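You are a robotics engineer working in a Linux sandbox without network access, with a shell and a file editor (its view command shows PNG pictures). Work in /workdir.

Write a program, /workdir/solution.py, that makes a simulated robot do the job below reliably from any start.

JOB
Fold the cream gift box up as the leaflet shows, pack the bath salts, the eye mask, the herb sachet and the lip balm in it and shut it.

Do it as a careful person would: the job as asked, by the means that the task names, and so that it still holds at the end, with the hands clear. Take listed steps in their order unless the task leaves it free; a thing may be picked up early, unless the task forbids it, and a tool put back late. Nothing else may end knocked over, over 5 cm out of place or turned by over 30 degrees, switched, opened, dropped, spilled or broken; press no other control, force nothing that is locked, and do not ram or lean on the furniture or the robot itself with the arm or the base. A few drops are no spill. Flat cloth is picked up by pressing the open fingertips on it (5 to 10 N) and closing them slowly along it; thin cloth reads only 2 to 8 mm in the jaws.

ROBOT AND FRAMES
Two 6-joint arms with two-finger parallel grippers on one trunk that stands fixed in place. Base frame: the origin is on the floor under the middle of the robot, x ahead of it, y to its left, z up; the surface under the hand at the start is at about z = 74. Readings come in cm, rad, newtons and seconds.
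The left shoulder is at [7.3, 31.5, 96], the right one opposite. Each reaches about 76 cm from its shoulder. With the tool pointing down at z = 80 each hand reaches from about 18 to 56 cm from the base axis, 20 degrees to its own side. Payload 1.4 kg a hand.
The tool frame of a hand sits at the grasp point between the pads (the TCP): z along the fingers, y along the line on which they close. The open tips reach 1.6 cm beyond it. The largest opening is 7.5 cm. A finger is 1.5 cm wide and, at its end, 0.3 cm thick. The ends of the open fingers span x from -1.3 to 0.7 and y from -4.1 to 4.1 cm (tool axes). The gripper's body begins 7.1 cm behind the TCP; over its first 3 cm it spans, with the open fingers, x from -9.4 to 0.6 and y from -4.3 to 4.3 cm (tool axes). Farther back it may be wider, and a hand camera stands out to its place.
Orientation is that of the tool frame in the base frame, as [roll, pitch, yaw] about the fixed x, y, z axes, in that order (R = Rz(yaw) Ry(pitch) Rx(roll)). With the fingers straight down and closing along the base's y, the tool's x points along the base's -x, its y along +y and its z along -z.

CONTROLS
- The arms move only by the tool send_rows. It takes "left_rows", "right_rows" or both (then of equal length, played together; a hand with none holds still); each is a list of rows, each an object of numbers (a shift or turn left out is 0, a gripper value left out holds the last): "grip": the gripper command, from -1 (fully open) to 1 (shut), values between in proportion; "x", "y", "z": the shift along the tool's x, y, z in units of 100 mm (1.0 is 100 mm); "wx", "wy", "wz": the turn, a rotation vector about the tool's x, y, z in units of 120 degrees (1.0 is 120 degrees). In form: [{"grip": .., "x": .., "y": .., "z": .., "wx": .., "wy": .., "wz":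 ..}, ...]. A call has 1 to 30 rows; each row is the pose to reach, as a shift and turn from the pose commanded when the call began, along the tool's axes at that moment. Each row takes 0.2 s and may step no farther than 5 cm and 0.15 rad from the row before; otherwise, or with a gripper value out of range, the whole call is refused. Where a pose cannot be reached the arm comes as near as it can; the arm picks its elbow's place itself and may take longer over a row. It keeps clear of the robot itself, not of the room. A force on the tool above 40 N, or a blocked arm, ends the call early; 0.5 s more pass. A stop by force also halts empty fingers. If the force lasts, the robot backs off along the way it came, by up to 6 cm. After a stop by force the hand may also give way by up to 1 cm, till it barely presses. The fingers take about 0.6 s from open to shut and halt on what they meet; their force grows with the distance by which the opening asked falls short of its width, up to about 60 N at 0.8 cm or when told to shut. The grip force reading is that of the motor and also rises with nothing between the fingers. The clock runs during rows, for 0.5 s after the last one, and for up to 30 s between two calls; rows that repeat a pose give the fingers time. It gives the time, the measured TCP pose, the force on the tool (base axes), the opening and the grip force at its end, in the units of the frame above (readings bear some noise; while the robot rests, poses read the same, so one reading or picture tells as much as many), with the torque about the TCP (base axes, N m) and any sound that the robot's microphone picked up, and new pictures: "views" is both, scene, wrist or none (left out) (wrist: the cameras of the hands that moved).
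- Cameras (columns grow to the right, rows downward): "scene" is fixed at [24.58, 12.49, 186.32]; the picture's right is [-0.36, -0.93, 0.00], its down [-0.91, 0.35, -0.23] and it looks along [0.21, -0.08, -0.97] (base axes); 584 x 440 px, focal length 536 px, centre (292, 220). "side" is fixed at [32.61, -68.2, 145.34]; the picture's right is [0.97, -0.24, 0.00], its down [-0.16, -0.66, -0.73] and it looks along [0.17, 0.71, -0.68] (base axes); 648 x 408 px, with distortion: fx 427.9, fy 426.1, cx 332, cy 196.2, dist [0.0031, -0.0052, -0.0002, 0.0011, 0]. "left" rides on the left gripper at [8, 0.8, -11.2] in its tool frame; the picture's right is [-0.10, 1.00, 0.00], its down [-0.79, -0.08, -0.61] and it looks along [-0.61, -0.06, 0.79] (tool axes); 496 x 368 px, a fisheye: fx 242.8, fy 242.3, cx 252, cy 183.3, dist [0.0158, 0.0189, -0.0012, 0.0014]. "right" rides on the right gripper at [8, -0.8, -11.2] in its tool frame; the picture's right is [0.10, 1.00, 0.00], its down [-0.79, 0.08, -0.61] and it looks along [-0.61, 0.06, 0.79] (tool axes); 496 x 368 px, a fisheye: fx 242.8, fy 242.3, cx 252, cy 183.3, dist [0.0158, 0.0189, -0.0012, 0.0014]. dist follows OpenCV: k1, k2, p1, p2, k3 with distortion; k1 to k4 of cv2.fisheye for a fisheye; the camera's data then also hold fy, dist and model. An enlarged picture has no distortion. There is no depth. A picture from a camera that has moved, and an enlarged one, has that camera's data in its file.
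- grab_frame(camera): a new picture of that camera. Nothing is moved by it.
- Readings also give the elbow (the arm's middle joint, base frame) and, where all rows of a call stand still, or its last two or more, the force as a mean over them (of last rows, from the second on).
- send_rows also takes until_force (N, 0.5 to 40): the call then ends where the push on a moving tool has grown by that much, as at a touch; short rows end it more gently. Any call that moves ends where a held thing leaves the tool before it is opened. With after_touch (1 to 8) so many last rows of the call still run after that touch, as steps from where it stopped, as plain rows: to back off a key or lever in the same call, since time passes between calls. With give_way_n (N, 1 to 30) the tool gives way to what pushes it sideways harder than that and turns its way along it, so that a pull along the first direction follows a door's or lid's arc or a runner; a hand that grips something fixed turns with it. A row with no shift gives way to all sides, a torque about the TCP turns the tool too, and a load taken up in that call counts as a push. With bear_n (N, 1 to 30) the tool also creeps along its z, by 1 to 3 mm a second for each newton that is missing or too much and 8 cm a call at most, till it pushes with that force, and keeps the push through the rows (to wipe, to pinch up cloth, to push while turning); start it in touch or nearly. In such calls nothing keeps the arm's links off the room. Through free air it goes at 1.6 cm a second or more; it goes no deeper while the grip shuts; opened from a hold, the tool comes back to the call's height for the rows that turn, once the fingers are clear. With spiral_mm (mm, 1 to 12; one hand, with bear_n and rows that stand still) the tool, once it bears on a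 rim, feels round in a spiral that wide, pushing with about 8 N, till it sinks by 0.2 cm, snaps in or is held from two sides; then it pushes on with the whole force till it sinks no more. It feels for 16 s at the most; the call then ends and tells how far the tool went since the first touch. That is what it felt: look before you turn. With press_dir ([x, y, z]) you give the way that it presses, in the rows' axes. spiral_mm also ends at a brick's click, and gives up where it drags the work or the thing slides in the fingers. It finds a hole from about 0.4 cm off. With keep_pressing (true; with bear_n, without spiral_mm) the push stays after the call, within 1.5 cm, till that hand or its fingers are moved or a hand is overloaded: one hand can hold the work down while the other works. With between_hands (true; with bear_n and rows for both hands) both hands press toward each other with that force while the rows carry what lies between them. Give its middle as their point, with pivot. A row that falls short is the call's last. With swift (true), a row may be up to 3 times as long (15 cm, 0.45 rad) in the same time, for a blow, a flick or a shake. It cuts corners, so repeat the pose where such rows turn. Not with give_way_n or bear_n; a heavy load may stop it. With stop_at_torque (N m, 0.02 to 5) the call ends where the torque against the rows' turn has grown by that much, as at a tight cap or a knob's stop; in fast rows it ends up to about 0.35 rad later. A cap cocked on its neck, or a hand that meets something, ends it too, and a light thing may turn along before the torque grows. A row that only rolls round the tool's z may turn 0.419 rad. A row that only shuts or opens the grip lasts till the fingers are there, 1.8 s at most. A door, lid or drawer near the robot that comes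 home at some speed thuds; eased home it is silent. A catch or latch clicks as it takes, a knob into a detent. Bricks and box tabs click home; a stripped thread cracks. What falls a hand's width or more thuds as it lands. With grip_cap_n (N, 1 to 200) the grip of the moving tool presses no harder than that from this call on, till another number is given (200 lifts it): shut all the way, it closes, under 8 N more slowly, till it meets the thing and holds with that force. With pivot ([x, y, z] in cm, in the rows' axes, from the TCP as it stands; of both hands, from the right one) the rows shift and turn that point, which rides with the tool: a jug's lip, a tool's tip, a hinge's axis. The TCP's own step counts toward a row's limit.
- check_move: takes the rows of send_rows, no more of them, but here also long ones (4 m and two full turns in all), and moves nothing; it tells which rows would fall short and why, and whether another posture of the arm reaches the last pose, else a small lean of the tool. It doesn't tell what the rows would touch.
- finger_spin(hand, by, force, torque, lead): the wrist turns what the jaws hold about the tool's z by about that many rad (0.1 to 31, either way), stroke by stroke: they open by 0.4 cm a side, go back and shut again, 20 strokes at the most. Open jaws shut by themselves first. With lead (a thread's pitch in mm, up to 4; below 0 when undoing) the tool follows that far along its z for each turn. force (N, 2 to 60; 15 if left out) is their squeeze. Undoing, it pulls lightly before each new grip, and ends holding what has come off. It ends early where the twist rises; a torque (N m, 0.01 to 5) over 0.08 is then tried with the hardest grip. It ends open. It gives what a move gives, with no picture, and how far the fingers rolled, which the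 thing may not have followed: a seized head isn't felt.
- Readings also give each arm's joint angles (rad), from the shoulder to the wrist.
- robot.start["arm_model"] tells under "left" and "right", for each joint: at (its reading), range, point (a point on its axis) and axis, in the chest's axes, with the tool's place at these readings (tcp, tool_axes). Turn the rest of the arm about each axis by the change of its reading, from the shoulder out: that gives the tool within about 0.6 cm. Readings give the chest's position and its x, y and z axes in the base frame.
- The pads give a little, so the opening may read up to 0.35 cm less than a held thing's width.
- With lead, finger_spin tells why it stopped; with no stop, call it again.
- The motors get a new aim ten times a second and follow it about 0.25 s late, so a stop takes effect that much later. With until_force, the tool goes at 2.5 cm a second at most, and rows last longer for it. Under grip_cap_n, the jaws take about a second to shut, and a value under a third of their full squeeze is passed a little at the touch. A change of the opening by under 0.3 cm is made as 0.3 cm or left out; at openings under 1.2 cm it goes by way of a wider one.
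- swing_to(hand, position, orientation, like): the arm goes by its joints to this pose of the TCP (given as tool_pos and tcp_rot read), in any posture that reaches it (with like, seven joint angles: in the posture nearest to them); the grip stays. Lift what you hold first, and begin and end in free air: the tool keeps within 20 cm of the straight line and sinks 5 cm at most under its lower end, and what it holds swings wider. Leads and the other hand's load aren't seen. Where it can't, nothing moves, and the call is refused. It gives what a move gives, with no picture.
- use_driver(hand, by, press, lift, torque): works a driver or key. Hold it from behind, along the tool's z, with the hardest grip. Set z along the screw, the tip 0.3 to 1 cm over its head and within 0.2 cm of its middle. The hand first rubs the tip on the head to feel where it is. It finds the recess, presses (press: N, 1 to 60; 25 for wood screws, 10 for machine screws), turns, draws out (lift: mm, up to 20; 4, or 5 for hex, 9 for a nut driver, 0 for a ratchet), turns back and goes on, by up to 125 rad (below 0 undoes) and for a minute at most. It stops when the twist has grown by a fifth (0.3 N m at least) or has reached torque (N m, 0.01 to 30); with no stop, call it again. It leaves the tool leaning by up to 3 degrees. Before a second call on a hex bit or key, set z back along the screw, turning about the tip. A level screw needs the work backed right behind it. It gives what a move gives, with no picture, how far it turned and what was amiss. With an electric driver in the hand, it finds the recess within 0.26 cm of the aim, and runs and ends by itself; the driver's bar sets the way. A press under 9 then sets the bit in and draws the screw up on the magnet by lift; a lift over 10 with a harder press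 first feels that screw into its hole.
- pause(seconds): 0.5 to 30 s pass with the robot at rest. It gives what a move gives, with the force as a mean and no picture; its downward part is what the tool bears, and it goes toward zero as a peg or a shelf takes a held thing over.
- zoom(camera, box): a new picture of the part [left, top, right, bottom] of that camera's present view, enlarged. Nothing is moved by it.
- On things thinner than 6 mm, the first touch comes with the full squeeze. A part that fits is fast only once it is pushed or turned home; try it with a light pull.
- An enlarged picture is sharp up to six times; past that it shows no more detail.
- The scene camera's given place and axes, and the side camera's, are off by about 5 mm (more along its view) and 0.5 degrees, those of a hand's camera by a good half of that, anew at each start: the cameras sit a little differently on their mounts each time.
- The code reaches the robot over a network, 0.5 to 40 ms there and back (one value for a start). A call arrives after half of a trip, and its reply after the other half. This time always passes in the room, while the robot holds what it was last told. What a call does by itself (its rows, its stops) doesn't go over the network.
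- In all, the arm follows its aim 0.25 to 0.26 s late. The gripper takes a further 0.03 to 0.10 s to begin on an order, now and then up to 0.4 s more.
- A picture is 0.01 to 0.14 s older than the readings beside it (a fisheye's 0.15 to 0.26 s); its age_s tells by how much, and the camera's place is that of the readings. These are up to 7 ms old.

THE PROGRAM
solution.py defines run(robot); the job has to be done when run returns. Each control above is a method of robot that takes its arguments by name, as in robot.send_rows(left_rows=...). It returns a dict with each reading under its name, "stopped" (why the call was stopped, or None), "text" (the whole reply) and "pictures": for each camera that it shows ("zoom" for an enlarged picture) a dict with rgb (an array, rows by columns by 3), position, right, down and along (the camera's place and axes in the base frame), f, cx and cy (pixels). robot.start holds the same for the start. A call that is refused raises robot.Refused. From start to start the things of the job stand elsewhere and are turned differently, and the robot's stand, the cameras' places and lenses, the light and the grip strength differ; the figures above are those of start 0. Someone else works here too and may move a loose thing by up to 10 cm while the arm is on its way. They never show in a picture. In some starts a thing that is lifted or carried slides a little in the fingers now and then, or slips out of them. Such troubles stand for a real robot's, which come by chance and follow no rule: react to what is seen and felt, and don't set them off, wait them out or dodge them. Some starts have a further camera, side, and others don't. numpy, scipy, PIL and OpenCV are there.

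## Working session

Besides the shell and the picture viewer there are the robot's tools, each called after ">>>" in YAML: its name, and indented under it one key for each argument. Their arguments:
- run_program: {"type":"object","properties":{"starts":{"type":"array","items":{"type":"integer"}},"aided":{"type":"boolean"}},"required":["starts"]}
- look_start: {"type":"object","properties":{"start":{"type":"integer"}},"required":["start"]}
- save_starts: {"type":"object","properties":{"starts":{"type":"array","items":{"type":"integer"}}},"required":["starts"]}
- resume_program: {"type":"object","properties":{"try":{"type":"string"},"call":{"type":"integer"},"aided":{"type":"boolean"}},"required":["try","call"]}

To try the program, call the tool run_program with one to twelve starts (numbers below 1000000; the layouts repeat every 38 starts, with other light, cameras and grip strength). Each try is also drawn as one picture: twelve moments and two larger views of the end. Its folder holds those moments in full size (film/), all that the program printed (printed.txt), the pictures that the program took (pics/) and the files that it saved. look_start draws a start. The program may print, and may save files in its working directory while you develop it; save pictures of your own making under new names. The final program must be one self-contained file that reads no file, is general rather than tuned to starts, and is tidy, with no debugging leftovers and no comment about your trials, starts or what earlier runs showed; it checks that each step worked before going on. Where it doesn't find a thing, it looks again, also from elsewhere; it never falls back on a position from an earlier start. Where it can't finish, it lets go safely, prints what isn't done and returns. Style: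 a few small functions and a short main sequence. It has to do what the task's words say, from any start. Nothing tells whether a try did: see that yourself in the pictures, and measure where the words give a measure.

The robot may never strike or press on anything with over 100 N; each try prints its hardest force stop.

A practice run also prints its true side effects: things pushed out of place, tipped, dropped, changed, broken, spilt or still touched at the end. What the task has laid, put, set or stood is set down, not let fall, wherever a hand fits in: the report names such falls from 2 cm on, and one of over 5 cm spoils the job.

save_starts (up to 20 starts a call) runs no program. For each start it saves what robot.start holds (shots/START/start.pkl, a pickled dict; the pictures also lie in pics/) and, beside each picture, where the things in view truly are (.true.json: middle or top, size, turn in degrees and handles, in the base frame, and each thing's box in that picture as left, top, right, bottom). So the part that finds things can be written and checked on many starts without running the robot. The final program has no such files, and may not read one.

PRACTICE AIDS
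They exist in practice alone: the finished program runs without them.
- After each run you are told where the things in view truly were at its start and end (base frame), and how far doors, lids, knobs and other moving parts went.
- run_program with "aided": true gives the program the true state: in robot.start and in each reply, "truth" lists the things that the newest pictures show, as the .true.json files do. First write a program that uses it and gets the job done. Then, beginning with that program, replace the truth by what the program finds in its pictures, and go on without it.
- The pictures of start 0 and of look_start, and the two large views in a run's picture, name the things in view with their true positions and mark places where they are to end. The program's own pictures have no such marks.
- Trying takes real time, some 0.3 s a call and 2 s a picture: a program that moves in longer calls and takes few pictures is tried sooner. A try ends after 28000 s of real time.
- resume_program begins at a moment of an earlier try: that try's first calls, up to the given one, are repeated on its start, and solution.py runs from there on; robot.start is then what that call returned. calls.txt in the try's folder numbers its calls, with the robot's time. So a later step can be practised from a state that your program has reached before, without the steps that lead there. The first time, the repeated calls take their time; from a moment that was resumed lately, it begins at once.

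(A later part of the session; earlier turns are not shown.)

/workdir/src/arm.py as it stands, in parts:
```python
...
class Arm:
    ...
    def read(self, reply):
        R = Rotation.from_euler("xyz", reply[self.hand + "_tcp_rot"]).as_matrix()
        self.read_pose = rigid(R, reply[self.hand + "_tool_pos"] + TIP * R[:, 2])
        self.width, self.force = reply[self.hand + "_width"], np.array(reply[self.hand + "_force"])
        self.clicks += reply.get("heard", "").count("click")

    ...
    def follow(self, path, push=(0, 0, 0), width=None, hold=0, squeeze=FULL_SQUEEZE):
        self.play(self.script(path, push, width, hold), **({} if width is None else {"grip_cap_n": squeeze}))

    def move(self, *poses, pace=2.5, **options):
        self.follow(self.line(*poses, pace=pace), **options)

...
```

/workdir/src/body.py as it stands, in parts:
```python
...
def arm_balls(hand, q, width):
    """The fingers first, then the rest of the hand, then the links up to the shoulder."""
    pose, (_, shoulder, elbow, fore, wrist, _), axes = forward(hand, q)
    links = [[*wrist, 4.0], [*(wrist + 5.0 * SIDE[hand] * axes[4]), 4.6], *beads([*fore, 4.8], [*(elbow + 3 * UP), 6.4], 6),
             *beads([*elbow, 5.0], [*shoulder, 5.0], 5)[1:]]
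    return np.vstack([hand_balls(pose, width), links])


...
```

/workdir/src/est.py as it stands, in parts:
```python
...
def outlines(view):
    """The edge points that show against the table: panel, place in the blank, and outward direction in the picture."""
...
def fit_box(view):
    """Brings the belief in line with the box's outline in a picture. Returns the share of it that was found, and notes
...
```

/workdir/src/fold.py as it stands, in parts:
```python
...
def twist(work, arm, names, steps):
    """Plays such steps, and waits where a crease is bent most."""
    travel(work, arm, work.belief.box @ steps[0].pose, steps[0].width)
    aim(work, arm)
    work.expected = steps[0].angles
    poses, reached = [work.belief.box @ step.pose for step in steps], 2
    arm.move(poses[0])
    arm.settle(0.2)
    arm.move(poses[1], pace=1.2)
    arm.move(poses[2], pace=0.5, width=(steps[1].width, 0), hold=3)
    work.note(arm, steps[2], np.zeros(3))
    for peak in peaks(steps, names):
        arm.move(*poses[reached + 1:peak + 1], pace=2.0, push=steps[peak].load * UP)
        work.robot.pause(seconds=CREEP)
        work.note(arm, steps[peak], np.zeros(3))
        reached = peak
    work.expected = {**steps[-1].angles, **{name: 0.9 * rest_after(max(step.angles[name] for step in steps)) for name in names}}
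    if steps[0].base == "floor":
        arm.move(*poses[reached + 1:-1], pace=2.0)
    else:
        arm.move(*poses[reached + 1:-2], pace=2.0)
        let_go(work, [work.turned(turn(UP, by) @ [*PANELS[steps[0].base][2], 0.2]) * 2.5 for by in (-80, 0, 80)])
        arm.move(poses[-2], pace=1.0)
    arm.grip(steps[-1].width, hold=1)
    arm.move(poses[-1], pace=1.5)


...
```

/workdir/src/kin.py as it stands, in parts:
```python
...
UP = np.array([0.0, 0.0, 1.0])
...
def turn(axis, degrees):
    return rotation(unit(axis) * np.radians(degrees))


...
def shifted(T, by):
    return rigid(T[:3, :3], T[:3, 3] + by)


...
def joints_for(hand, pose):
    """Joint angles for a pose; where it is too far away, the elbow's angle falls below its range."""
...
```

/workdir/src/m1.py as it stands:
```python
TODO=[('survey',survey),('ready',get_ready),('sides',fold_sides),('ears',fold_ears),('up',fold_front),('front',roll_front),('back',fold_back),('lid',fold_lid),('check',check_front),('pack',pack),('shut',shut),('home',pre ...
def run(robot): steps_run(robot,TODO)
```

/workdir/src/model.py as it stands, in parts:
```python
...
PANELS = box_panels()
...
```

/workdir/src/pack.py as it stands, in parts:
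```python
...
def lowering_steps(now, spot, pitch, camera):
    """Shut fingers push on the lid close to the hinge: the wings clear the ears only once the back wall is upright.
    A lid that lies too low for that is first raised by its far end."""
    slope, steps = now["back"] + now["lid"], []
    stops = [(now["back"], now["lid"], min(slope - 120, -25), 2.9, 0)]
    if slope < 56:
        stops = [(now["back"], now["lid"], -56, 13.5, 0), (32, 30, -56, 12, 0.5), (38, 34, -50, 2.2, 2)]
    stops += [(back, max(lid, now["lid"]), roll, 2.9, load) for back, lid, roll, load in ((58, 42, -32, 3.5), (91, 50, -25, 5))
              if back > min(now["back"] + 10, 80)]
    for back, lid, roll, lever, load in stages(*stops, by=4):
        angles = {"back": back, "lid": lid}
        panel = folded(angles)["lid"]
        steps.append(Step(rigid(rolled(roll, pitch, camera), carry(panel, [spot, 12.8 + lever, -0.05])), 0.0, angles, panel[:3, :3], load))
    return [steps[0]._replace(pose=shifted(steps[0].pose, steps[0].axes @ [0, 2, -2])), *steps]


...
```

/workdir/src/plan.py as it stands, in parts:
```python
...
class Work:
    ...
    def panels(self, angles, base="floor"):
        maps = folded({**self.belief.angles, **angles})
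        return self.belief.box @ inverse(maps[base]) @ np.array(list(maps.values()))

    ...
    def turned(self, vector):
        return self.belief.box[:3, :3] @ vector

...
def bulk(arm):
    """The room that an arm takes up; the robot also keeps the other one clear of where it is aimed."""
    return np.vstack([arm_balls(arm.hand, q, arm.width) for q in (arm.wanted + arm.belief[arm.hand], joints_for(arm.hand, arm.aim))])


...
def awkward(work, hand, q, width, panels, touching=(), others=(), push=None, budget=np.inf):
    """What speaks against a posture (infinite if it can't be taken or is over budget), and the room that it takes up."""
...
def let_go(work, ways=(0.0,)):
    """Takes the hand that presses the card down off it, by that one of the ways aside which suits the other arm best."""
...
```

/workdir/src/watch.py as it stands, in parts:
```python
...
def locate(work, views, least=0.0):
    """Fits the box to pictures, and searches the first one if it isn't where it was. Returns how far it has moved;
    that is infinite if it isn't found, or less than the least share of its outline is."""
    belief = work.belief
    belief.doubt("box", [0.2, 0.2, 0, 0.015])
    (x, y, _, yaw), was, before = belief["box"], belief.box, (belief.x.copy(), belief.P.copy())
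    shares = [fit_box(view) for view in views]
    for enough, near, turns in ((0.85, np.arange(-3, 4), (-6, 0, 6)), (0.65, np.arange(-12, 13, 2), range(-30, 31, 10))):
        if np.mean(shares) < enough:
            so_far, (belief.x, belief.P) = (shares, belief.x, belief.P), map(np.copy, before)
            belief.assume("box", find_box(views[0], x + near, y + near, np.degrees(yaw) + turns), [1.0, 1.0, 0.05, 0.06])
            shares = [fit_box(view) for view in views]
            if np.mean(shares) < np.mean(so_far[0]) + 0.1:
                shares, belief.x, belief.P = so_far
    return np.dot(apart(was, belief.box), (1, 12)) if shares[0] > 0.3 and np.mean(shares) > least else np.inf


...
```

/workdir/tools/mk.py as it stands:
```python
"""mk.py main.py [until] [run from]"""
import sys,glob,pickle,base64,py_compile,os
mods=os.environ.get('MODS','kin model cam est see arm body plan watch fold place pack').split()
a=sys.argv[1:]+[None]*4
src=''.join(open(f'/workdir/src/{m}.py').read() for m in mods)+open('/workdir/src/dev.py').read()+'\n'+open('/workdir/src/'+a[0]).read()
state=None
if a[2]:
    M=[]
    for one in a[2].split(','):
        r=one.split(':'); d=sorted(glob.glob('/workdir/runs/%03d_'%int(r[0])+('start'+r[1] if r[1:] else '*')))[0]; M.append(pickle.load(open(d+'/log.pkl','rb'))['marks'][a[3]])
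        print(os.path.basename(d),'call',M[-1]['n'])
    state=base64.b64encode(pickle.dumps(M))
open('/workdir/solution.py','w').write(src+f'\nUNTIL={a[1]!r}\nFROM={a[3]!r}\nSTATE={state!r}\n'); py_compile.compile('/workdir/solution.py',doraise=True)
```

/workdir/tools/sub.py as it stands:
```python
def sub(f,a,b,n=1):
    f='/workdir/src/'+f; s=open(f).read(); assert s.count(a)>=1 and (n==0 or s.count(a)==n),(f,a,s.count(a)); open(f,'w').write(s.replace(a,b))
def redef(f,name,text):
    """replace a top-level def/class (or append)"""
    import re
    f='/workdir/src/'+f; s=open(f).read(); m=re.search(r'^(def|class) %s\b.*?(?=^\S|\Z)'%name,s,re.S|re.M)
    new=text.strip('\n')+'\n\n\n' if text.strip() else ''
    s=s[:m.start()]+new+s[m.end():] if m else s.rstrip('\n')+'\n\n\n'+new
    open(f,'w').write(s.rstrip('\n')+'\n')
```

```bash
cd /workdir && python3 - <<'EOF'
exec(open('/workdir/tools/sub.py').read())
redef('plan.py','let_go','''def let_go(work, ways=(0.0,), others=()):
    """Takes the hand that presses the card down off it, by that one of the ways aside which leaves the most room."""
    def cost(pose):
        return awkward(work, arm.hand, joints_for(arm.hand, pose), 0, work.panels({}), PANELS, [bulk(arm.partner), *others])[0]

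    arm, work.holder = work.holder, None
    if arm:
        arm.follow([arm.wanted] * 4)
        arm.move(min((shifted(arm.goal, 1.5 * UP + aside) for aside in ways), key=cost))
''')
sub('fold.py','''        let_go(work, [work.turned(turn(UP, by) @ [*PANELS[steps[0].base][2], 0.2]) * 2.5 for by in (-80, 0, 80)])
''','''        ways = [work.turned(turn(UP, by) @ [*PANELS[steps[0].base][2], 0.2]) * far for far, by in product((2.5, 1.0), (0, -40, 40, -80, 80))]
        let_go(work, ways, [arm_balls(arm.hand, joints_for(arm.hand, pose), steps[-1].width) for pose in poses[-2:]])
''')
sub('watch.py','''    shares = [fit_box(view) for view in views]
    for enough''','''    views = [view for view in views if len(outlines(view)[0]) > 15] or views
    shares = [fit_box(view) for view in views]
    for enough''')
sub('pack.py','''((58, 42, -32, 3.5), (91, 50, -25, 5))
              if back > min(now["back"] + 10, 80)]''','''
              ((58, 42, -32, 3.5), (91, 50, -25, 5), (91, 56, -25, 5.3)) if back > min(now["back"] + 10, 80)]''')
sub('pack.py','''load in 
''','''load in
''')
EOF
cat tools/sub.py; grep -n -A3 "stops += " src/pack.py; python3 tools/mk.py m1.py
```

```text
def sub(f,a,b,n=1):
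    f='/workdir/src/'+f; s=open(f).read(); assert s.count(a)>=1 and (n==0 or s.count(a)==n),(f,a,s.count(a)); open(f,'w').write(s.replace(a,b))
def redef(f,name,text):
    """replace a top-level def/class (or append)"""
    import re
    f='/workdir/src/'+f; s=open(f).read(); m=re.search(r'^(def|class) %s\b.*?(?=^\S|\Z)'%name,s,re.S|re.M)
    new=text.strip('\n')+'\n\n\n' if text.strip() else ''
    s=s[:m.start()]+new+s[m.end():] if m else s.rstrip('\n')+'\n\n\n'+new
    open(f,'w').write(s.rstrip('\n')+'\n')
215:    stops += [(back, max(lid, now["lid"]), roll, 2.9, load) for back, lid, roll, load in
216-              ((58, 42, -32, 3.5), (91, 50, -25, 5), (91, 56, -25, 5.3)) if back > min(now["back"] + 10, 80)]
217-    for back, lid, roll, lever, load in stages(*stops, by=4):
218-        angles = {"back": back, "lid": lid}
```

>>> run_program:
  starts: [514,515,518,524,525,526,527,528,529,530,531,533]
  aided: true

```text
start 514: the program ran to its end; ended at 1386 s after 812 calls; force stops 0; side effects: none; picture: runs/107_start514/film.png
truly, at the start (base frame, cm): cream gift box middle [42.8, -7.9, 74.1], turned 158.0 degrees; bath salts middle [52.2, 38.7, 76.2], turned -142.0 degrees; cream gift box inside top [42.8, -8.0, 74.3], turned 158.0 degrees; eye mask middle [56.2, 32.2, 76.1], turned -147.0 degrees; herb sachet middle [64.9, 19.7, 76.1], turned -148.0 degrees; lip balm middle [60.8, 26.2, 76.2], turned -141.0 degrees; cream gift box right side middle [32.5, -3.7, 74.1], turned to -0.0 degrees (shut 90.0, open 0.0); cream gift box right back ear middle [28.6, -13.2, 74.1], turned to 0.0 degrees (shut 90.0, open 0.0); cream gift box right front ear middle [36.5, 6.1, 74.1], turned to -0.0 degrees (shut 90.0, open 0.0);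 cream gift box back wall middle [38.9, -17.5, 74.1], turned to -0.0 degrees (shut 90.0, open 0.0); cream gift box front wall middle [46.8, 1.7, 74.1], turned to -0.0 degrees (shut 90.0, open 0.0); cream gift box right lid wing middle [25.7, -23.1, 74.1], turned to 0.0 degrees (shut 90.0, open 0.0); cream gift box wall top middle [47.8, 4.3, 74.1], turned to -0.0 degrees (shut 90.0, open 0.0); cream gift box inner wall middle [48.9, 6.9, 74.1], turned to -0.0 degrees (shut 90.0, open 0.0); cream gift box lid middle [35.2, -26.6, 74.1], turned to -0.0 degrees (shut 90.0, open 0.0); cream gift box left side middle [53.1, -12.1, 74.1], turned to -0.0 degrees (shut 90.0, open 0.0)
truly, at the end (base frame, cm): cream gift box middle [43.3, -8.4, 74.1], turned 146.0 degrees; bath salts middle [38.0, -8.9, 75.3], turned 146.0 degrees; cream gift box inside top [43.3, -8.5, 74.3], turned 146.0 degrees; eye mask middle [41.5, -3.3, 75.2], turned 146.0 degrees; herb sachet middle [48.3, -8.1, 75.2], turned 146.0 degrees; lip balm middle [44.9, -13.3, 75.3], turned 146.0 degrees; cream gift box back wall middle [38.9, -15.0, 76.6], turned to 87.6 degrees (shut 90.0, open 0.0); cream gift box left back ear middle [44.1, -18.0, 76.6], turned to 89.4 degrees (shut 90.0, open 0.0); cream gift box right back ear middle [34.2, -11.4, 76.6], turned to 89.4 degrees (shut 90.0, open 0.0); cream gift box lid middle [43.0, -8.9, 78.7], turned to 95.0 degrees (shut 90.0, open 0.0); cream gift box left lid wing middle [50.0, -13.3, 76.8], turned to 88.6 degrees (shut 90.0, open 0.0); gift board middle [58.7, 29.3, 74.6], turned -145.0 degrees; cream gift box left side middle [50.6, -13.1, 76.6], turned to 89.7 degrees (shut 90.0, open 0.0); cream gift box right lid wing middle [36.3, -4.2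, 76.8], turned to 90.7 degrees (shut 90.0, open 0.0); cream gift box right side middle [36.1, -3.6, 76.6], turned to 89.7 degrees (shut 90.0, open 0.0)
truly, parts that move: cream gift box right side turns from 90 (shut) to 0 (open) degrees: -0 at the start, -0 to 136.2 on the way, 89.7 at the end; cream gift box right back ear turns from 90 (shut) to 0 (open) degrees: 0 at the start, -3.5 to 149.5 on the way, 89.4 at the end; cream gift box right front ear turns from 90 (shut) to 0 (open) degrees: -0 at the start, -3.5 to 150.3 on the way, 89.6 at the end; cream gift box back wall turns from 90 (shut) to 0 (open) degrees: -0 at the start, -1.6 to 90.5 on the way, 87.6 at the end; cream gift box front wall turns from 90 (shut) to 0 (open) degrees: -0 at the start, -2.6 to 95.5 on the way, 89.5 at the end; cream gift box right lid wing turns from 90 (shut) to 0 (open) degrees: 0 at the start, 0 to 153.7 on the way, 90.7 at the end; cream gift box wall top turns from 90 (shut) to 0 (open) degrees: -0 at the start, -0.2 to 81.1 on the way, 80.9 at the end; cream gift box inner wall turns from 90 (shut) to 0 (open) degrees: -0 at the start, -0 to 121.6 on the way, 98.2 at the end
== survey 0 t=0
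== ready 29 t=49
== sides 157 t=223
== ears 275 t=471
== up 329 t=560
== front 470 t=799
== back 503 t=866
== lid 591 t=1062
== check 591 t=1062
== pack 719 t=1230
== shut 800 t=1358
== home 812 t=1386

start 515: the program ran to its end; ended at 1379 s after 786 calls; force stops 0; side effects: none; picture: runs/107_start515/film.png
truly, at the start (base frame, cm): cream gift box middle [43.5, -28.6, 74.1], turned 171.0 degrees; bath salts middle [52.9, 0.2, 76.2], turned 20.0 degrees; cream gift box inside top [43.5, -28.7, 74.3], turned 171.0 degrees; eye mask middle [51.2, 7.6, 76.1], turned 15.0 degrees; herb sachet middle [46.8, 22.2, 76.1], turned 14.0 degrees; lip balm middle [48.6, 14.8, 76.2], turned 21.0 degrees; cream gift box right front ear middle [34.1, -16.5, 74.1], turned to -0.0 degrees (shut 90.0, open 0.0); cream gift box right side middle [32.5, -26.9, 74.1], turned to 0.0 degrees (shut 90.0, open 0.0); cream gift box inner wall middle [45.9, -12.8, 74.1], turned to 0.0 degrees (shut 90.0, open 0.0); cream gift box wall top middle [45.5, -15.5, 74.1], turned to -0.0 degrees (shut 90.0, open 0.0); cream gift box front wall middle [45.1, -18.3, 74.1], turned to -0.0 degrees (shut 90.0, open 0.0); cream gift box right back ear middle [31.0, -37.1, 74.1], turned to 0.0 degrees (shut 90.0, open 0.0); cream gift box left front ear middle [56.0, -19.8, 74.1], turned to -0.0 degrees (shut 90.0, open 0.0); cream gift box back wall middle [42.0, -38.8, 74.1], turned to -0.0 degrees (shut 90.0, open 0.0); gift board middle [49.7, 11.1, 74.6], turned 17.0 degrees; cream gift box left side middle [54.5, -30.2, 74.1], turned to 0.0 degrees (shut 90.0, open 0.0)
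truly, at the end (base frame, cm): cream gift box middle [37.7, -9.4, 74.1], turned 153.0 degrees; bath salts middle [39.1, -14.0, 75.3], turned -26.0 degrees; cream gift box inside top [37.7, -9.6, 74.3], turned 153.0 degrees; eye mask middle [42.0, -8.7, 75.2], turned -27.0 degrees; cream gift box back wall middle [34.1, -16.6, 76.6], turned to 87.6 degrees (shut 90.0, open 0.0); cream gift box left back ear middle [39.6, -18.9, 76.6], turned to 89.4 degrees (shut 90.0, open 0.0); cream gift box right back ear middle [29.0, -13.5, 76.6], turned to 89.4 degrees (shut 90.0, open 0.0); cream gift box lid middle [37.4, -10.1, 78.7], turned to 95.0 degrees (shut 90.0, open 0.0); cream gift box left lid wing middle [44.9, -13.6, 76.8], turned to 88.3 degrees (shut 90.0, open 0.0); cream gift box left side middle [45.5, -13.3, 76.6], turned to 89.7 degrees (shut 90.0, open 0.0); cream gift box right lid wing middle [30.1, -6.1, 76.8], turned to 87.9 degrees (shut 90.0, open 0.0); cream gift box right side middle [30.0, -5.5, 76.6], turned to 89.7 degrees (shut 90.0, open 0.0)
truly, parts that move: cream gift box right front ear turns from 90 (shut) to 0 (open) degrees: -0 at the start, -5 to 148.2 on the way, 89.6 at the end; cream gift box right side turns from 90 (shut) to 0 (open) degrees: 0 at the start, 0 to 136.9 on the way, 89.7 at the end; cream gift box inner wall turns from 90 (shut) to 0 (open) degrees: 0 at the start, 0 to 124.3 on the way, 99.3 at the end; cream gift box wall top turns from 90 (shut) to 0 (open) degrees: -0 at the start, -0.2 to 79.9 on the way, 79.7 at the end; cream gift box front wall turns from 90 (shut) to 0 (open) degrees: -0 at the start, -5 to 90.6 on the way, 89.5 at the end; cream gift box right back ear turns from 90 (shut) to 0 (open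) degrees: 0 at the start, -5 to 144.6 on the way, 89.4 at the end; cream gift box left front ear turns from 90 (shut) to 0 (open) degrees: -0 at the start, -7.4 to 139.5 on the way, 89.6 at the end; cream gift box back wall turns from 90 (shut) to 0 (open) degrees: -0 at the start, -1.6 to 90.5 on the way, 87.6 at the end
== survey 0 t=0
== ready 29 t=48
== sides 172 t=258
== ears 296 t=523
== up 349 t=611
== front 462 t=803
== back 495 t=869
== lid 571 t=1050
== check 571 t=1050
== pack 676 t=1200
== shut 774 t=1350
== home 786 t=1379

start 518: the program ran to its end; ended at 1640 s after 942 calls; force stops 0; side effects: none; picture: runs/107_start518/film.png
truly, at the start (base frame, cm): cream gift box middle [53.6, -25.0, 74.1], turned 148.0 degrees; bath salts middle [50.0, 8.5, 76.2], turned -87.0 degrees; cream gift box inside top [53.5, -25.2, 74.3], turned 148.0 degrees; eye mask middle [57.6, 8.2, 76.1], turned -92.0 degrees; herb sachet middle [72.8, 8.2, 76.1], turned -93.0 degrees; lip balm middle [65.2, 8.6, 76.2], turned -86.0 degrees; cream gift box right back ear middle [38.7, -27.9, 74.1], turned to 0.0 degrees (shut 90.0, open 0.0); cream gift box right side middle [44.2, -19.1, 74.1], turned to 0.0 degrees (shut 90.0, open 0.0); cream gift box right lid wing middle [34.2, -37.1, 74.1], turned to 0.0 degrees (shut 90.0, open 0.0); cream gift box right front ear middle [49.8, -10.2, 74.1], turned to -0.0 degrees (shut 90.0, open 0.0); cream gift box back wall middle [48.1, -33.8, 74.1], turned to -0.0 degrees (shut 90.0, open 0.0); cream gift box lid middle [42.9, -42.2, 74.1], turned to -0.0 degrees (shut 90.0, open 0.0); cream gift box front wall middle [59.1, -16.2, 74.1], turned to -0.0 degrees (shut 90.0, open 0.0); cream gift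 box wall top middle [60.6, -13.9, 74.1], turned to -0.0 degrees (shut 90.0, open 0.0); cream gift box inner wall middle [62.1, -11.5, 74.1], turned to -0.0 degrees (shut 90.0, open 0.0); cream gift box lid flap middle [37.9, -50.1, 74.1], turned to 0.0 degrees (shut 90.0, open 0.0)
truly, at the end (base frame, cm): cream gift box middle [46.0, -10.5, 74.1], turned 149.0 degrees; bath salts middle [41.0, -11.5, 75.3], turned -32.0 degrees; cream gift box inside top [45.9, -10.7, 74.3], turned 149.0 degrees; eye mask middle [47.8, -15.3, 75.2], turned -32.0 degrees; herb sachet middle [51.1, -9.8, 75.2], turned -33.0 degrees; lip balm middle [45.1, -6.5, 75.3], turned -32.0 degrees; cream gift box back wall middle [41.9, -17.4, 76.6], turned to 87.6 degrees (shut 90.0, open 0.0); cream gift box right back ear middle [37.0, -14.0, 76.6], turned to 89.4 degrees (shut 90.0, open 0.0); cream gift box left back ear middle [47.1, -20.1, 76.6], turned to 89.4 degrees (shut 90.0, open 0.0); cream gift box lid middle [45.6, -11.1, 78.7], turned to 95.0 degrees (shut 90.0, open 0.0); cream gift box right lid wing middle [38.7, -6.7, 76.8], turned to 87.9 degrees (shut 90.0, open 0.0); cream gift box left lid wing middle [52.8, -15.2, 76.8], turned to 88.6 degrees (shut 90.0, open 0.0); cream gift box right side middle [38.6, -6.1, 76.6], turned to 89.7 degrees (shut 90.0, open 0.0); cream gift box left side middle [53.4, -15.0, 76.6], turned to 89.7 degrees (shut 90.0, open 0.0)
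truly, parts that move: cream gift box right back ear turns from 90 (shut) to 0 (open) degrees: 0 at the start, -9.2 to 151.6 on the way, 89.4 at the end; cream gift box right side turns from 90 (shut) to 0 (open) degrees: 0 at the start, 0 to 139 on the way, 89.7 at the end; cream gift box right lid wing turns from 90 (shut) to 0 (open) degrees: 0 at the start, 0 to 152.3 on the way, 87.9 at the end; cream gift box right front ear turns from 90 (shut) to 0 (open) degrees: -0 at the start, -9.3 to 140.6 on the way, 89.6 at the end; cream gift box back wall turns from 90 (shut) to 0 (open) degrees: -0 at the start, -1.6 to 90.5 on the way, 87.6 at the end; cream gift box lid turns from 90 (shut) to 0 (open) degrees: -0 at the start, -1.1 to 95 on the way, 95 at the end; cream gift box front wall turns from 90 (shut) to 0 (open) degrees: -0 at the start, -0.2 to 90.6 on the way, 89.5 at the end; cream gift box wall top turns from 90 (shut) to 0 (open) degrees: -0 at the start, -0.2 to 83.1 on the way, 82.9 at the end
== survey 0 t=0
== ready 29 t=48
== sides 174 t=264
== ears 318 t=596
== up 388 t=726
== front 511 t=934
== back 555 t=1020
== lid 658 t=1223
== check 658 t=1223
== pack 811 t=1417
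Taking it up again: the box isn't as it was left
== shut 930 t=1611
== home 942 t=1640

start 524: the program ran to its end; ended at 1366 s after 789 calls; force stops 0; side effects: none; picture: runs/107_start524/film.png
truly, at the start (base frame, cm): cream gift box middle [47.5, -8.5, 74.1], turned 164.0 degrees; bath salts middle [53.5, 19.5, 76.2], turned 46.0 degrees; cream gift box inside top [47.5, -8.7, 74.3], turned 164.0 degrees; eye mask middle [48.6, 25.3, 76.1], turned 41.0 degrees; herb sachet middle [38.3, 36.5, 76.1], turned 40.0 degrees; lip balm middle [43.2, 30.7, 76.2], turned 47.0 degrees; cream gift box right side middle [36.8, -5.4, 74.1], turned to 0.0 degrees (shut 90.0, open 0.0); cream gift box right back ear middle [34.0, -15.3, 74.1], turned to 0.0 degrees (shut 90.0, open 0.0); cream gift box right front ear middle [39.8, 4.7, 74.1], turned to -0.0 degrees (shut 90.0, open 0.0); gift board middle [45.8, 27.9, 74.6], turned 43.0 degrees; cream gift box right lid wing middle [32.1, -25.4, 74.1], turned to 0.0 degrees (shut 90.0, open 0.0); cream gift box back wall middle [44.6, -18.5, 74.1], turned to -0.0 degrees (shut 90.0, open 0.0); cream gift box front wall middle [50.4, 1.5, 74.1], turned to -0.0 degrees (shut 90.0, open 0.0); cream gift box wall top middle [51.2, 4.2, 74.1], turned to -0.0 degrees (shut 90.0, open 0.0); cream gift box inner wall middle [51.9, 6.8, 74.1], turned to 0.0 degrees (shut 90.0, open 0.0); cream gift box lid middle [41.9, -27.9, 74.1], turned to 0.0 degrees (shut 90.0, open 0.0)
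truly, at the end (base frame, cm): cream gift box middle [42.9, -8.8, 74.1], turned 142.0 degrees; bath salts middle [47.4, -8.5, 75.3], turned -39.0 degrees; cream gift box inside top [42.8, -9.0, 74.3], turned 142.0 degrees; eye mask middle [41.8, -3.7, 75.2], turned -38.0 degrees; herb sachet middle [43.9, -13.9, 75.2], turned -38.0 degrees; lip balm middle [38.3, -9.0, 75.3], turned -38.0 degrees; gift board middle [45.9, 27.8, 74.6], turned 43.0 degrees; cream gift box left back ear middle [42.9, -18.5, 76.6], turned to 89.4 degrees (shut 90.0, open 0.0); cream gift box back wall middle [38.0, -15.1, 76.6], turned to 87.6 degrees (shut 90.0, open 0.0); cream gift box right back ear middle [33.6, -11.1, 76.6], turned to 89.4 degrees (shut 90.0, open 0.0); cream gift box lid middle [42.5, -9.4, 78.7], turned to 95.0 degrees (shut 90.0, open 0.0); cream gift box left lid wing middle [49.1, -14.3, 76.8], turned to 88.7 degrees (shut 90.0, open 0.0); cream gift box left side middle [49.7, -14.2, 76.6], turned to 89.7 degrees (shut 90.0, open 0.0); cream gift box right lid wing middle [36.2, -4.1, 76.8], turned to 87.9 degrees (shut 90.0, open 0.0); cream gift box right side middle [36.1, -3.5, 76.6], turned to 89.7 degrees (shut 90.0, open 0.0)
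truly, parts that move: cream gift box right side turns from 90 (shut) to 0 (open) degrees: 0 at the start, 0 to 140.3 on the way, 89.7 at the end; cream gift box right back ear turns from 90 (shut) to 0 (open) degrees: 0 at the start, -12 to 151.3 on the way, 89.4 at the end; cream gift box right front ear turns from 90 (shut) to 0 (open) degrees: -0 at the start, -12 to 149.9 on the way, 89.6 at the end; cream gift box right lid wing turns from 90 (shut) to 0 (open) degrees: 0 at the start, 0 to 149.7 on the way, 87.9 at the end; cream gift box back wall turns from 90 (shut) to 0 (open) degrees: -0 at the start, -1.7 to 90.5 on the way, 87.6 at the end; cream gift box front wall turns from 90 (shut) to 0 (open) degrees: -0 at the start, -6.3 to 90.5 on the way, 89.5 at the end; cream gift box wall top turns from 90 (shut) to 0 (open) degrees: -0 at the start, -0.2 to 81.6 on the way, 81.3 at the end; cream gift box inner wall turns from 90 (shut) to 0 (open) degrees: 0 at the start, 0 to 123.2 on the way, 97.8 at the end
== survey 0 t=0
== ready 29 t=49
== sides 180 t=283
== ears 291 t=514
== up 357 t=640
== front 452 t=799
== back 485 t=866
== lid 559 t=1022
== check 559 t=1022
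== pack 687 t=1197
== shut 777 t=1337
== home 789 t=1366

start 525: the program ran to its end; ended at 1477 s after 875 calls; force stops 1, the hardest at 56 N; side effects: none; picture: runs/107_start525/film.png
truly, at the start (base frame, cm): cream gift box middle [52.5, -17.8, 74.1], turned 39.0 degrees; bath salts middle [50.3, 17.4, 76.2], turned -81.0 degrees; cream gift box inside top [52.4, -17.7, 74.3], turned 39.0 degrees; eye mask middle [57.9, 17.8, 76.1], turned -86.0 degrees; herb sachet middle [73.0, 19.4, 76.1], turned -87.0 degrees; lip balm middle [65.4, 19.0, 76.2], turned -80.0 degrees; cream gift box left lid wing middle [31.8, -8.1, 74.1], turned to 0.0 degrees (shut 90.0, open 0.0); cream gift box left back ear middle [37.4, -16.7, 74.1], turned to 0.0 degrees (shut 90.0, open 0.0); cream gift box lid middle [39.9, -2.0, 74.1], turned to 0.0 degrees (shut 90.0, open 0.0); cream gift box lid flap middle [34.0, 5.3, 74.1], turned to 0.0 degrees (shut 90.0, open 0.0); cream gift box back wall middle [46.0, -9.7, 74.1], turned to -0.0 degrees (shut 90.0, open 0.0); cream gift box left side middle [43.8, -24.8, 74.1], turned to -0.0 degrees (shut 90.0, open 0.0); cream gift box right lid wing middle [47.5, 4.5, 74.1], turned to 0.0 degrees (shut 90.0, open 0.0); cream gift box right back ear middle [54.7, -2.8, 74.1], turned to 0.0 degrees (shut 90.0, open 0.0); cream gift box left front ear middle [50.4, -33.0, 74.1], turned to -0.0 degrees (shut 90.0, open 0.0); cream gift box right side middle [61.2, -10.9, 74.1], turned to 0.0 degrees (shut 90.0, open 0.0)
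truly, at the end (base frame, cm): cream gift box middle [43.4, -8.8, 74.1], turned 145.0 degrees; bath salts middle [38.2, -9.3, 75.3], turned -35.0 degrees; cream gift box inside top [43.3, -8.9, 74.3], turned 145.0 degrees; eye mask middle [44.8, -13.5, 75.2], turned -34.0 degrees; herb sachet middle [48.5, -8.1, 75.2], turned -35.0 degrees; lip balm middle [42.1, -4.1, 75.3], turned -36.0 degrees; cream gift box back wall middle [38.8, -15.3, 76.6], turned to 87.6 degrees (shut 90.0, open 0.0); cream gift box left back ear middle [43.8, -18.4, 76.6], turned to 89.5 degrees (shut 90.0, open 0.0); cream gift box right back ear middle [34.2, -11.6, 76.6], turned to 89.5 degrees (shut 90.0, open 0.0); cream gift box lid middle [43.0, -9.3, 78.7], turned to 95.0 degrees (shut 90.0, open 0.0); cream gift box left lid wing middle [49.9, -13.9, 76.8], turned to 88.3 degrees (shut 90.0, open 0.0); cream gift box left side middle [50.5, -13.8, 76.6], turned to 89.7 degrees (shut 90.0, open 0.0); cream gift box right lid wing middle [36.4, -4.4, 76.8], turned to 89.4 degrees (shut 90.0, open 0.0); cream gift box right side middle [36.3, -3.8, 76.6], turned to 89.7 degrees (shut 90.0, open 0.0)
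truly, parts that move: cream gift box left lid wing turns from 90 (shut) to 0 (open) degrees: 0 at the start, -1.8 to 153 on the way, 88.3 at the end; cream gift box left back ear turns from 90 (shut) to 0 (open) degrees: 0 at the start, -3.4 to 145.8 on the way, 89.5 at the end; cream gift box lid turns from 90 (shut) to 0 (open) degrees: 0 at the start, -0.7 to 95 on the way, 95 at the end; cream gift box lid flap turns from 90 (shut) to 0 (open) degrees: 0 at the start, -13.7 to 114.3 on the way, 84.7 at the end; cream gift box back wall turns from 90 (shut) to 0 (open) degrees: -0 at the start, -6 to 90.5 on the way, 87.6 at the end; cream gift box left side turns from 90 (shut) to 0 (open) degrees: -0 at the start, -0 to 136.2 on the way, 89.7 at the end; cream gift box right lid wing turns from 90 (shut) to 0 (open) degrees: 0 at the start, -0.2 to 155.6 on the way, 89.4 at the end; cream gift box right back ear turns from 90 (shut) to 0 (open) degrees: 0 at the start, -12 to 145.2 on the way, 89.5 at the end
== survey 0 t=0
== ready 29 t=47
== sides 244 t=373
== ears 337 t=570
== up 408 t=698
== front 511 t=874
== back 546 t=943
== lid 641 t=1144
== check 641 t=1144
== pack 785 t=1331
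== shut 863 t=1449
== home 875 t=1477

start 526: the program ran to its end; ended at 1330 s after 769 calls; force stops 0; side effects: none; picture: runs/107_start526/film.png
truly, at the start (base frame, cm): cream gift box middle [41.0, -9.7, 74.1], turned -145.0 degrees; bath salts middle [43.7, 38.1, 76.2], turned -146.0 degrees; cream gift box inside top [41.1, -9.9, 74.3], turned -145.0 degrees; eye mask middle [47.3, 31.4, 76.1], turned -151.0 degrees; herb sachet middle [55.2, 18.4, 76.1], turned -152.0 degrees; lip balm middle [51.6, 25.1, 76.2], turned -145.0 degrees; cream gift box right front ear middle [25.9, -7.5, 74.1], turned to -0.0 degrees (shut 90.0, open 0.0); cream gift box front wall middle [35.1, -1.2, 74.1], turned to -0.0 degrees (shut 90.0, open 0.0); cream gift box wall top middle [33.5, 1.1, 74.1], turned to -0.0 degrees (shut 90.0, open 0.0); cream gift box right side middle [31.9, -16.1, 74.1], turned to 0.0 degrees (shut 90.0, open 0.0); cream gift box inner wall middle [31.9, 3.3, 74.1], turned to 0.0 degrees (shut 90.0, open 0.0); cream gift box left front ear middle [44.1, 5.2, 74.1], turned to -0.0 degrees (shut 90.0, open 0.0); cream gift box right back ear middle [37.8, -24.5, 74.1], turned to 0.0 degrees (shut 90.0, open 0.0); cream gift box back wall middle [46.9, -18.3, 74.1], turned to -0.0 degrees (shut 90.0, open 0.0); cream gift box left side middle [50.1, -3.4, 74.1], turned to 0.0 degrees (shut 90.0, open 0.0); gift board middle [49.7, 28.4, 74.6], turned -149.0 degrees
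truly, at the end (base frame, cm): cream gift box middle [40.9, -8.9, 74.1], turned 141.0 degrees; bath salts middle [45.5, -8.7, 75.3], turned 141.0 degrees; cream gift box inside top [40.8, -9.0, 74.3], turned 141.0 degrees; eye mask middle [40.0, -3.9, 75.2], turned 142.0 degrees; herb sachet middle [41.4, -13.5, 75.2], turned 140.0 degrees; lip balm middle [35.7, -8.8, 75.3], turned 141.0 degrees; cream gift box left back ear middle [40.7, -18.5, 76.6], turned to 89.4 degrees (shut 90.0, open 0.0); gift board middle [49.7, 28.3, 74.6], turned -149.0 degrees; cream gift box back wall middle [35.8, -15.1, 76.6], turned to 87.6 degrees (shut 90.0, open 0.0); cream gift box right back ear middle [31.5, -11.1, 76.6], turned to 89.4 degrees (shut 90.0, open 0.0); cream gift box lid middle [40.4, -9.4, 78.7], turned to 95.0 degrees (shut 90.0, open 0.0); cream gift box left lid wing middle [47.0, -14.4, 76.8], turned to 88.6 degrees (shut 90.0, open 0.0); cream gift box left side middle [47.6, -14.3, 76.6], turned to 89.7 degrees (shut 90.0, open 0.0); cream gift box right lid wing middle [34.2, -4.1, 76.8], turned to 89.0 degrees (shut 90.0, open 0.0)
truly, parts that move: cream gift box right front ear turns from 90 (shut) to 0 (open) degrees: -0 at the start, -5.7 to 151.7 on the way, 89.6 at the end; cream gift box front wall turns from 90 (shut) to 0 (open) degrees: -0 at the start, -6.4 to 90.5 on the way, 89.5 at the end; cream gift box wall top turns from 90 (shut) to 0 (open) degrees: -0 at the start, -0.3 to 80 on the way, 79.3 at the end; cream gift box right side turns from 90 (shut) to 0 (open) degrees: 0 at the start, 0 to 137.3 on the way, 89.7 at the end; cream gift box inner wall turns from 90 (shut) to 0 (open) degrees: 0 at the start, 0 to 125.5 on the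 way, 99.8 at the end; cream gift box left front ear turns from 90 (shut) to 0 (open) degrees: -0 at the start, -10.2 to 135.1 on the way, 89.6 at the end; cream gift box right back ear turns from 90 (shut) to 0 (open) degrees: 0 at the start, -5.7 to 148.6 on the way, 89.4 at the end; cream gift box back wall turns from 90 (shut) to 0 (open) degrees: -0 at the start, -1.7 to 90.5 on the way, 87.6 at the end
== survey 0 t=0
== ready 29 t=51
== sides 163 t=257
== ears 299 t=522
== up 367 t=652
== front 465 t=816
== back 502 t=886
== lid 576 t=1040
== check 576 t=1040
== pack 680 t=1184
== shut 757 t=1301
== home 769 t=1330

start 527: the program ran to its end; ended at 1457 s after 839 calls; force stops 0; side effects: none; picture: runs/107_start527/film.png
truly, at the start (base frame, cm): cream gift box middle [45.6, -23.3, 74.1], turned -176.0 degrees; bath salts middle [63.3, 19.8, 76.2], turned 69.0 degrees; cream gift box inside top [45.6, -23.5, 74.3], turned -176.0 degrees; eye mask middle [56.4, 23.2, 76.1], turned 64.0 degrees; herb sachet middle [42.5, 29.2, 76.1], turned 63.0 degrees; lip balm middle [49.3, 25.8, 76.2], turned 70.0 degrees; cream gift box right front ear middle [33.7, -13.6, 74.1], turned to -0.0 degrees (shut 90.0, open 0.0); cream gift box right side middle [34.5, -24.1, 74.1], turned to 0.0 degrees (shut 90.0, open 0.0); cream gift box front wall middle [44.8, -12.9, 74.1], turned to -0.0 degrees (shut 90.0, open 0.0); cream gift box wall top middle [44.6, -10.2, 74.1], turned to -0.0 degrees (shut 90.0, open 0.0); cream gift box inner wall middle [44.4, -7.4, 74.1], turned to 0.0 degrees (shut 90.0, open 0.0); cream gift box right back ear middle [35.2, -34.4, 74.1], turned to 0.0 degrees (shut 90.0, open 0.0); cream gift box left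 front ear middle [55.9, -12.0, 74.1], turned to -0.0 degrees (shut 90.0, open 0.0); cream gift box back wall middle [46.3, -33.6, 74.1], turned to -0.0 degrees (shut 90.0, open 0.0); cream gift box left side middle [56.6, -22.5, 74.1], turned to 0.0 degrees (shut 90.0, open 0.0); cream gift box right lid wing middle [37.0, -44.5, 74.1], turned to 0.0 degrees (shut 90.0, open 0.0)
truly, at the end (base frame, cm): cream gift box middle [41.7, -8.8, 74.1], turned 141.0 degrees; bath salts middle [46.5, -8.7, 75.3], turned -40.0 degrees; cream gift box inside top [41.6, -8.9, 74.3], turned 141.0 degrees; eye mask middle [40.4, -3.7, 75.2], turned -40.0 degrees; herb sachet middle [42.2, -13.4, 75.2], turned -40.0 degrees; lip balm middle [36.6, -8.8, 75.3], turned -40.0 degrees; cream gift box left back ear middle [41.5, -18.4, 76.6], turned to 89.4 degrees (shut 90.0, open 0.0); cream gift box back wall middle [36.6, -15.0, 76.6], turned to 87.6 degrees (shut 90.0, open 0.0); cream gift box right back ear middle [32.3, -11.0, 76.6], turned to 89.4 degrees (shut 90.0, open 0.0); gift board middle [53.1, 24.2, 74.6], turned 66.0 degrees; cream gift box lid middle [41.2, -9.3, 78.7], turned to 95.0 degrees (shut 90.0, open 0.0); cream gift box left lid wing middle [47.8, -14.4, 76.8], turned to 88.6 degrees (shut 90.0, open 0.0); cream gift box left side middle [48.4, -14.2, 76.6], turned to 89.7 degrees (shut 90.0, open 0.0); cream gift box right lid wing middle [35.0, -4.0, 76.8], turned to 87.9 degrees (shut 90.0, open 0.0)
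truly, parts that move: cream gift box right front ear turns from 90 (shut) to 0 (open) degrees: -0 at the start, -5.6 to 152.5 on the way, 89.6 at the end; cream gift box right side turns from 90 (shut) to 0 (open) degrees: 0 at the start, 0 to 137.2 on the way, 89.7 at the end; cream gift box front wall turns from 90 (shut) to 0 (open) degrees: -0 at the start, -5.5 to 90.5 on the way, 89.5 at the end; cream gift box wall top turns from 90 (shut) to 0 (open) degrees: -0 at the start, -0.2 to 81.9 on the way, 81.6 at the end; cream gift box inner wall turns from 90 (shut) to 0 (open) degrees: 0 at the start, 0 to 122 on the way, 97.5 at the end; cream gift box right back ear turns from 90 (shut) to 0 (open) degrees: 0 at the start, -5.6 to 149.9 on the way, 89.4 at the end; cream gift box left front ear turns from 90 (shut) to 0 (open) degrees: -0 at the start, -5.5 to 136.8 on the way, 89.6 at the end; cream gift box back wall turns from 90 (shut) to 0 (open) degrees: -0 at the start, -1.6 to 90.5 on the way, 87.6 at the end
== survey 0 t=0
== ready 29 t=50
== sides 180 t=274
== ears 295 t=506
== up 379 t=666
== front 484 t=851
== back 519 t=921
== lid 591 t=1075
== check 591 t=1075
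== pack 750 t=1308
== shut 827 t=1428
== home 839 t=1457

start 528: the program ran to its end; ended at 1356 s after 764 calls; force stops 0; side effects: none; picture: runs/107_start528/film.png
truly, at the start (base frame, cm): cream gift box middle [43.6, -20.3, 74.1], turned 176.0 degrees; bath salts middle [54.1, 27.1, 76.2], turned 138.0 degrees; cream gift box inside top [43.5, -20.4, 74.3], turned 176.0 degrees; eye mask middle [48.4, 22.0, 76.1], turned 133.0 degrees; herb sachet middle [37.6, 11.3, 76.1], turned 132.0 degrees; lip balm middle [43.3, 16.4, 76.2], turned 139.0 degrees; cream gift box right front ear middle [33.3, -9.0, 74.1], turned to -0.0 degrees (shut 90.0, open 0.0); cream gift box right side middle [32.5, -19.4, 74.1], turned to 0.0 degrees (shut 90.0, open 0.0); cream gift box wall top middle [44.5, -7.1, 74.1], turned to -0.0 degrees (shut 90.0, open 0.0); cream gift box inner wall middle [44.7, -4.4, 74.1], turned to 0.0 degrees (shut 90.0, open 0.0); cream gift box front wall middle [44.3, -9.9, 74.1], turned to -0.0 degrees (shut 90.0, open 0.0); cream gift box right back ear middle [31.7, -29.7, 74.1], turned to 0.0 degrees (shut 90.0, open 0.0); cream gift box left front ear middle [55.4, -10.6, 74.1], turned to -0.0 degrees (shut 90.0, open 0.0); cream gift box back wall middle [42.8, -30.6, 74.1], turned to -0.0 degrees (shut 90.0, open 0.0); gift board middle [46.0, 19.0, 74.6], turned 135.0 degrees; cream gift box left side middle [54.6, -21.1, 74.1], turned to 0.0 degrees (shut 90.0, open 0.0)
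truly, at the end (base frame, cm): cream gift box middle [41.2, -9.1, 74.1], turned 141.0 degrees; bath salts middle [42.2, -13.7, 75.3], turned 140.0 degrees; cream gift box inside top [41.1, -9.3, 74.3], turned 141.0 degrees; eye mask middle [40.3, -4.4, 75.2], turned 141.0 degrees; herb sachet middle [45.9, -9.4, 75.2], turned -39.0 degrees; lip balm middle [36.8, -9.8, 75.3], turned 141.0 degrees; cream gift box left back ear middle [41.0, -18.8, 76.6], turned to 89.4 degrees (shut 90.0, open 0.0); cream gift box back wall middle [36.2, -15.3, 76.6], turned to 87.6 degrees (shut 90.0, open 0.0); cream gift box right back ear middle [31.9, -11.3, 76.6], turned to 89.4 degrees (shut 90.0, open 0.0); gift board middle [46.0, 19.0, 74.6], turned 135.0 degrees; cream gift box lid middle [40.8, -9.7, 78.7], turned to 95.0 degrees (shut 90.0, open 0.0); cream gift box left lid wing middle [47.3, -14.7, 76.8], turned to 88.5 degrees (shut 90.0, open 0.0); cream gift box left side middle [48.0, -14.6, 76.6], turned to 89.7 degrees (shut 90.0, open 0.0); cream gift box right lid wing middle [34.5, -4.3, 76.8], turned to 87.9 degrees (shut 90.0, open 0.0); cream gift box right side middle [34.5, -3.7, 76.6], turned to 89.7 degrees (shut 90.0, open 0.0)
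truly, parts that move: cream gift box right front ear turns from 90 (shut) to 0 (open) degrees: -0 at the start, -11.8 to 148.4 on the way, 89.6 at the end; cream gift box right side turns from 90 (shut) to 0 (open) degrees: 0 at the start, 0 to 140.2 on the way, 89.7 at the end; cream gift box wall top turns from 90 (shut) to 0 (open) degrees: -0 at the start, -0.2 to 82.5 on the way, 82.2 at the end; cream gift box inner wall turns from 90 (shut) to 0 (open) degrees: 0 at the start, 0 to 122.5 on the way, 96.9 at the end; cream gift box front wall turns from 90 (shut) to 0 (open) degrees: -0 at the start, -5.8 to 90.6 on the way, 89.5 at the end; cream gift box right back ear turns from 90 (shut) to 0 (open) degrees: 0 at the start, -11.8 to 149.9 on the way, 89.4 at the end; cream gift box left front ear turns from 90 (shut) to 0 (open) degrees: -0 at the start, -4.5 to 139.8 on the way, 89.6 at the end; cream gift box back wall turns from 90 (shut) to 0 (open) degrees: -0 at the start, -1.7 to 90.5 on the way, 87.6 at the end
== survey 0 t=0
== ready 29 t=50
== sides 162 t=259
== ears 260 t=465
== up 328 t=603
== front 443 t=789
== back 477 t=857
== lid 552 t=1031
== check 552 t=1031
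== pack 678 t=1213
== shut 752 t=1327
== home 764 t=1356

start 529: the program ran to its end; ended at 1426 s after 807 calls; force stops 0; side effects: none; picture: runs/107_start529/film.png
truly, at the start (base frame, cm): cream gift box middle [42.0, -22.7, 74.1], turned 145.0 degrees; bath salts middle [34.1, 30.8, 76.2], turned -132.0 degrees; cream gift box inside top [41.9, -22.8, 74.3], turned 145.0 degrees; eye mask middle [39.1, 25.1, 76.1], turned -137.0 degrees; herb sachet middle [49.8, 14.3, 76.1], turned -138.0 degrees; lip balm middle [44.8, 20.0, 76.2], turned -131.0 degrees; cream gift box right side middle [32.9, -16.3, 74.1], turned to 0.0 degrees (shut 90.0, open 0.0); cream gift box right front ear middle [38.9, -7.7, 74.1], turned to -0.0 degrees (shut 90.0, open 0.0); cream gift box right back ear middle [27.0, -24.8, 74.1], turned to 0.0 degrees (shut 90.0, open 0.0); gift board middle [42.1, 22.7, 74.6], turned -135.0 degrees; cream gift box front wall middle [47.9, -14.2, 74.1], turned to -0.0 degrees (shut 90.0, open 0.0); cream gift box wall top middle [49.5, -11.9, 74.1], turned to -0.0 degrees (shut 90.0, open 0.0); cream gift box inner wall middle [51.1, -9.6, 74.1], turned to -0.0 degrees (shut 90.0, open 0.0); cream gift box back wall middle [36.0, -31.2, 74.1], turned to -0.0 degrees (shut 90.0, open 0.0); cream gift box right lid wing middle [21.9, -33.7, 74.1], turned to 0.0 degrees (shut 90.0, open 0.0); cream gift box lid middle [30.4, -39.3, 74.1], turned to -0.0 degrees (shut 90.0, open 0.0)
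truly, at the end (base frame, cm): cream gift box middle [41.6, -9.2, 74.1], turned 140.0 degrees; bath salts middle [46.2, -8.9, 75.3], turned 140.0 degrees; cream gift box inside top [41.5, -9.3, 74.3], turned 140.0 degrees; eye mask middle [40.5, -4.2, 75.2], turned 140.0 degrees; herb sachet middle [42.2, -13.8, 75.2], turned 140.0 degrees; lip balm middle [36.7, -9.2, 75.3], turned 140.0 degrees; gift board middle [42.1, 22.7, 74.6], turned -135.0 degrees; cream gift box left back ear middle [41.3, -18.8, 76.6], turned to 89.4 degrees (shut 90.0, open 0.0); cream gift box back wall middle [36.5, -15.3, 76.6], turned to 87.6 degrees (shut 90.0, open 0.0); cream gift box right back ear middle [32.2, -11.2, 76.6], turned to 89.5 degrees (shut 90.0, open 0.0); cream gift box lid middle [41.2, -9.7, 78.7], turned to 95.0 degrees (shut 90.0, open 0.0); cream gift box left lid wing middle [47.6, -14.8, 76.8], turned to 88.6 degrees (shut 90.0, open 0.0); cream gift box left side middle [48.3, -14.7, 76.6], turned to 89.7 degrees (shut 90.0, open 0.0); cream gift box right lid wing middle [35.0, -4.3, 76.8], turned to 88.0 degrees (shut 90.0, open 0.0); cream gift box right side middle [35.0, -3.6, 76.6], turned to 89.7 degrees (shut 90.0, open 0.0)
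truly, parts that move: cream gift box right side turns from 90 (shut) to 0 (open) degrees: 0 at the start, 0 to 134.5 on the way, 89.7 at the end; cream gift box right front ear turns from 90 (shut) to 0 (open) degrees: -0 at the start, -0.7 to 148.9 on the way, 89.6 at the end; cream gift box right back ear turns from 90 (shut) to 0 (open) degrees: 0 at the start, -0.7 to 148.6 on the way, 89.5 at the end; cream gift box front wall turns from 90 (shut) to 0 (open) degrees: -0 at the start, -4.8 to 90.5 on the way, 89.5 at the end; cream gift box wall top turns from 90 (shut) to 0 (open) degrees: -0 at the start, -0.3 to 82.2 on the way, 81.5 at the end; cream gift box inner wall turns from 90 (shut) to 0 (open) degrees: -0 at the start, -0 to 127.2 on the way, 97.6 at the end; cream gift box back wall turns from 90 (shut) to 0 (open) degrees: -0 at the start, -1.7 to 90.5 on the way, 87.6 at the end; cream gift box right lid wing turns from 90 (shut) to 0 (open) degrees: 0 at the start, 0 to 152.4 on the way, 88 at the end
== survey 0 t=0
== ready 29 t=51
== sides 180 t=278
== ears 322 t=571
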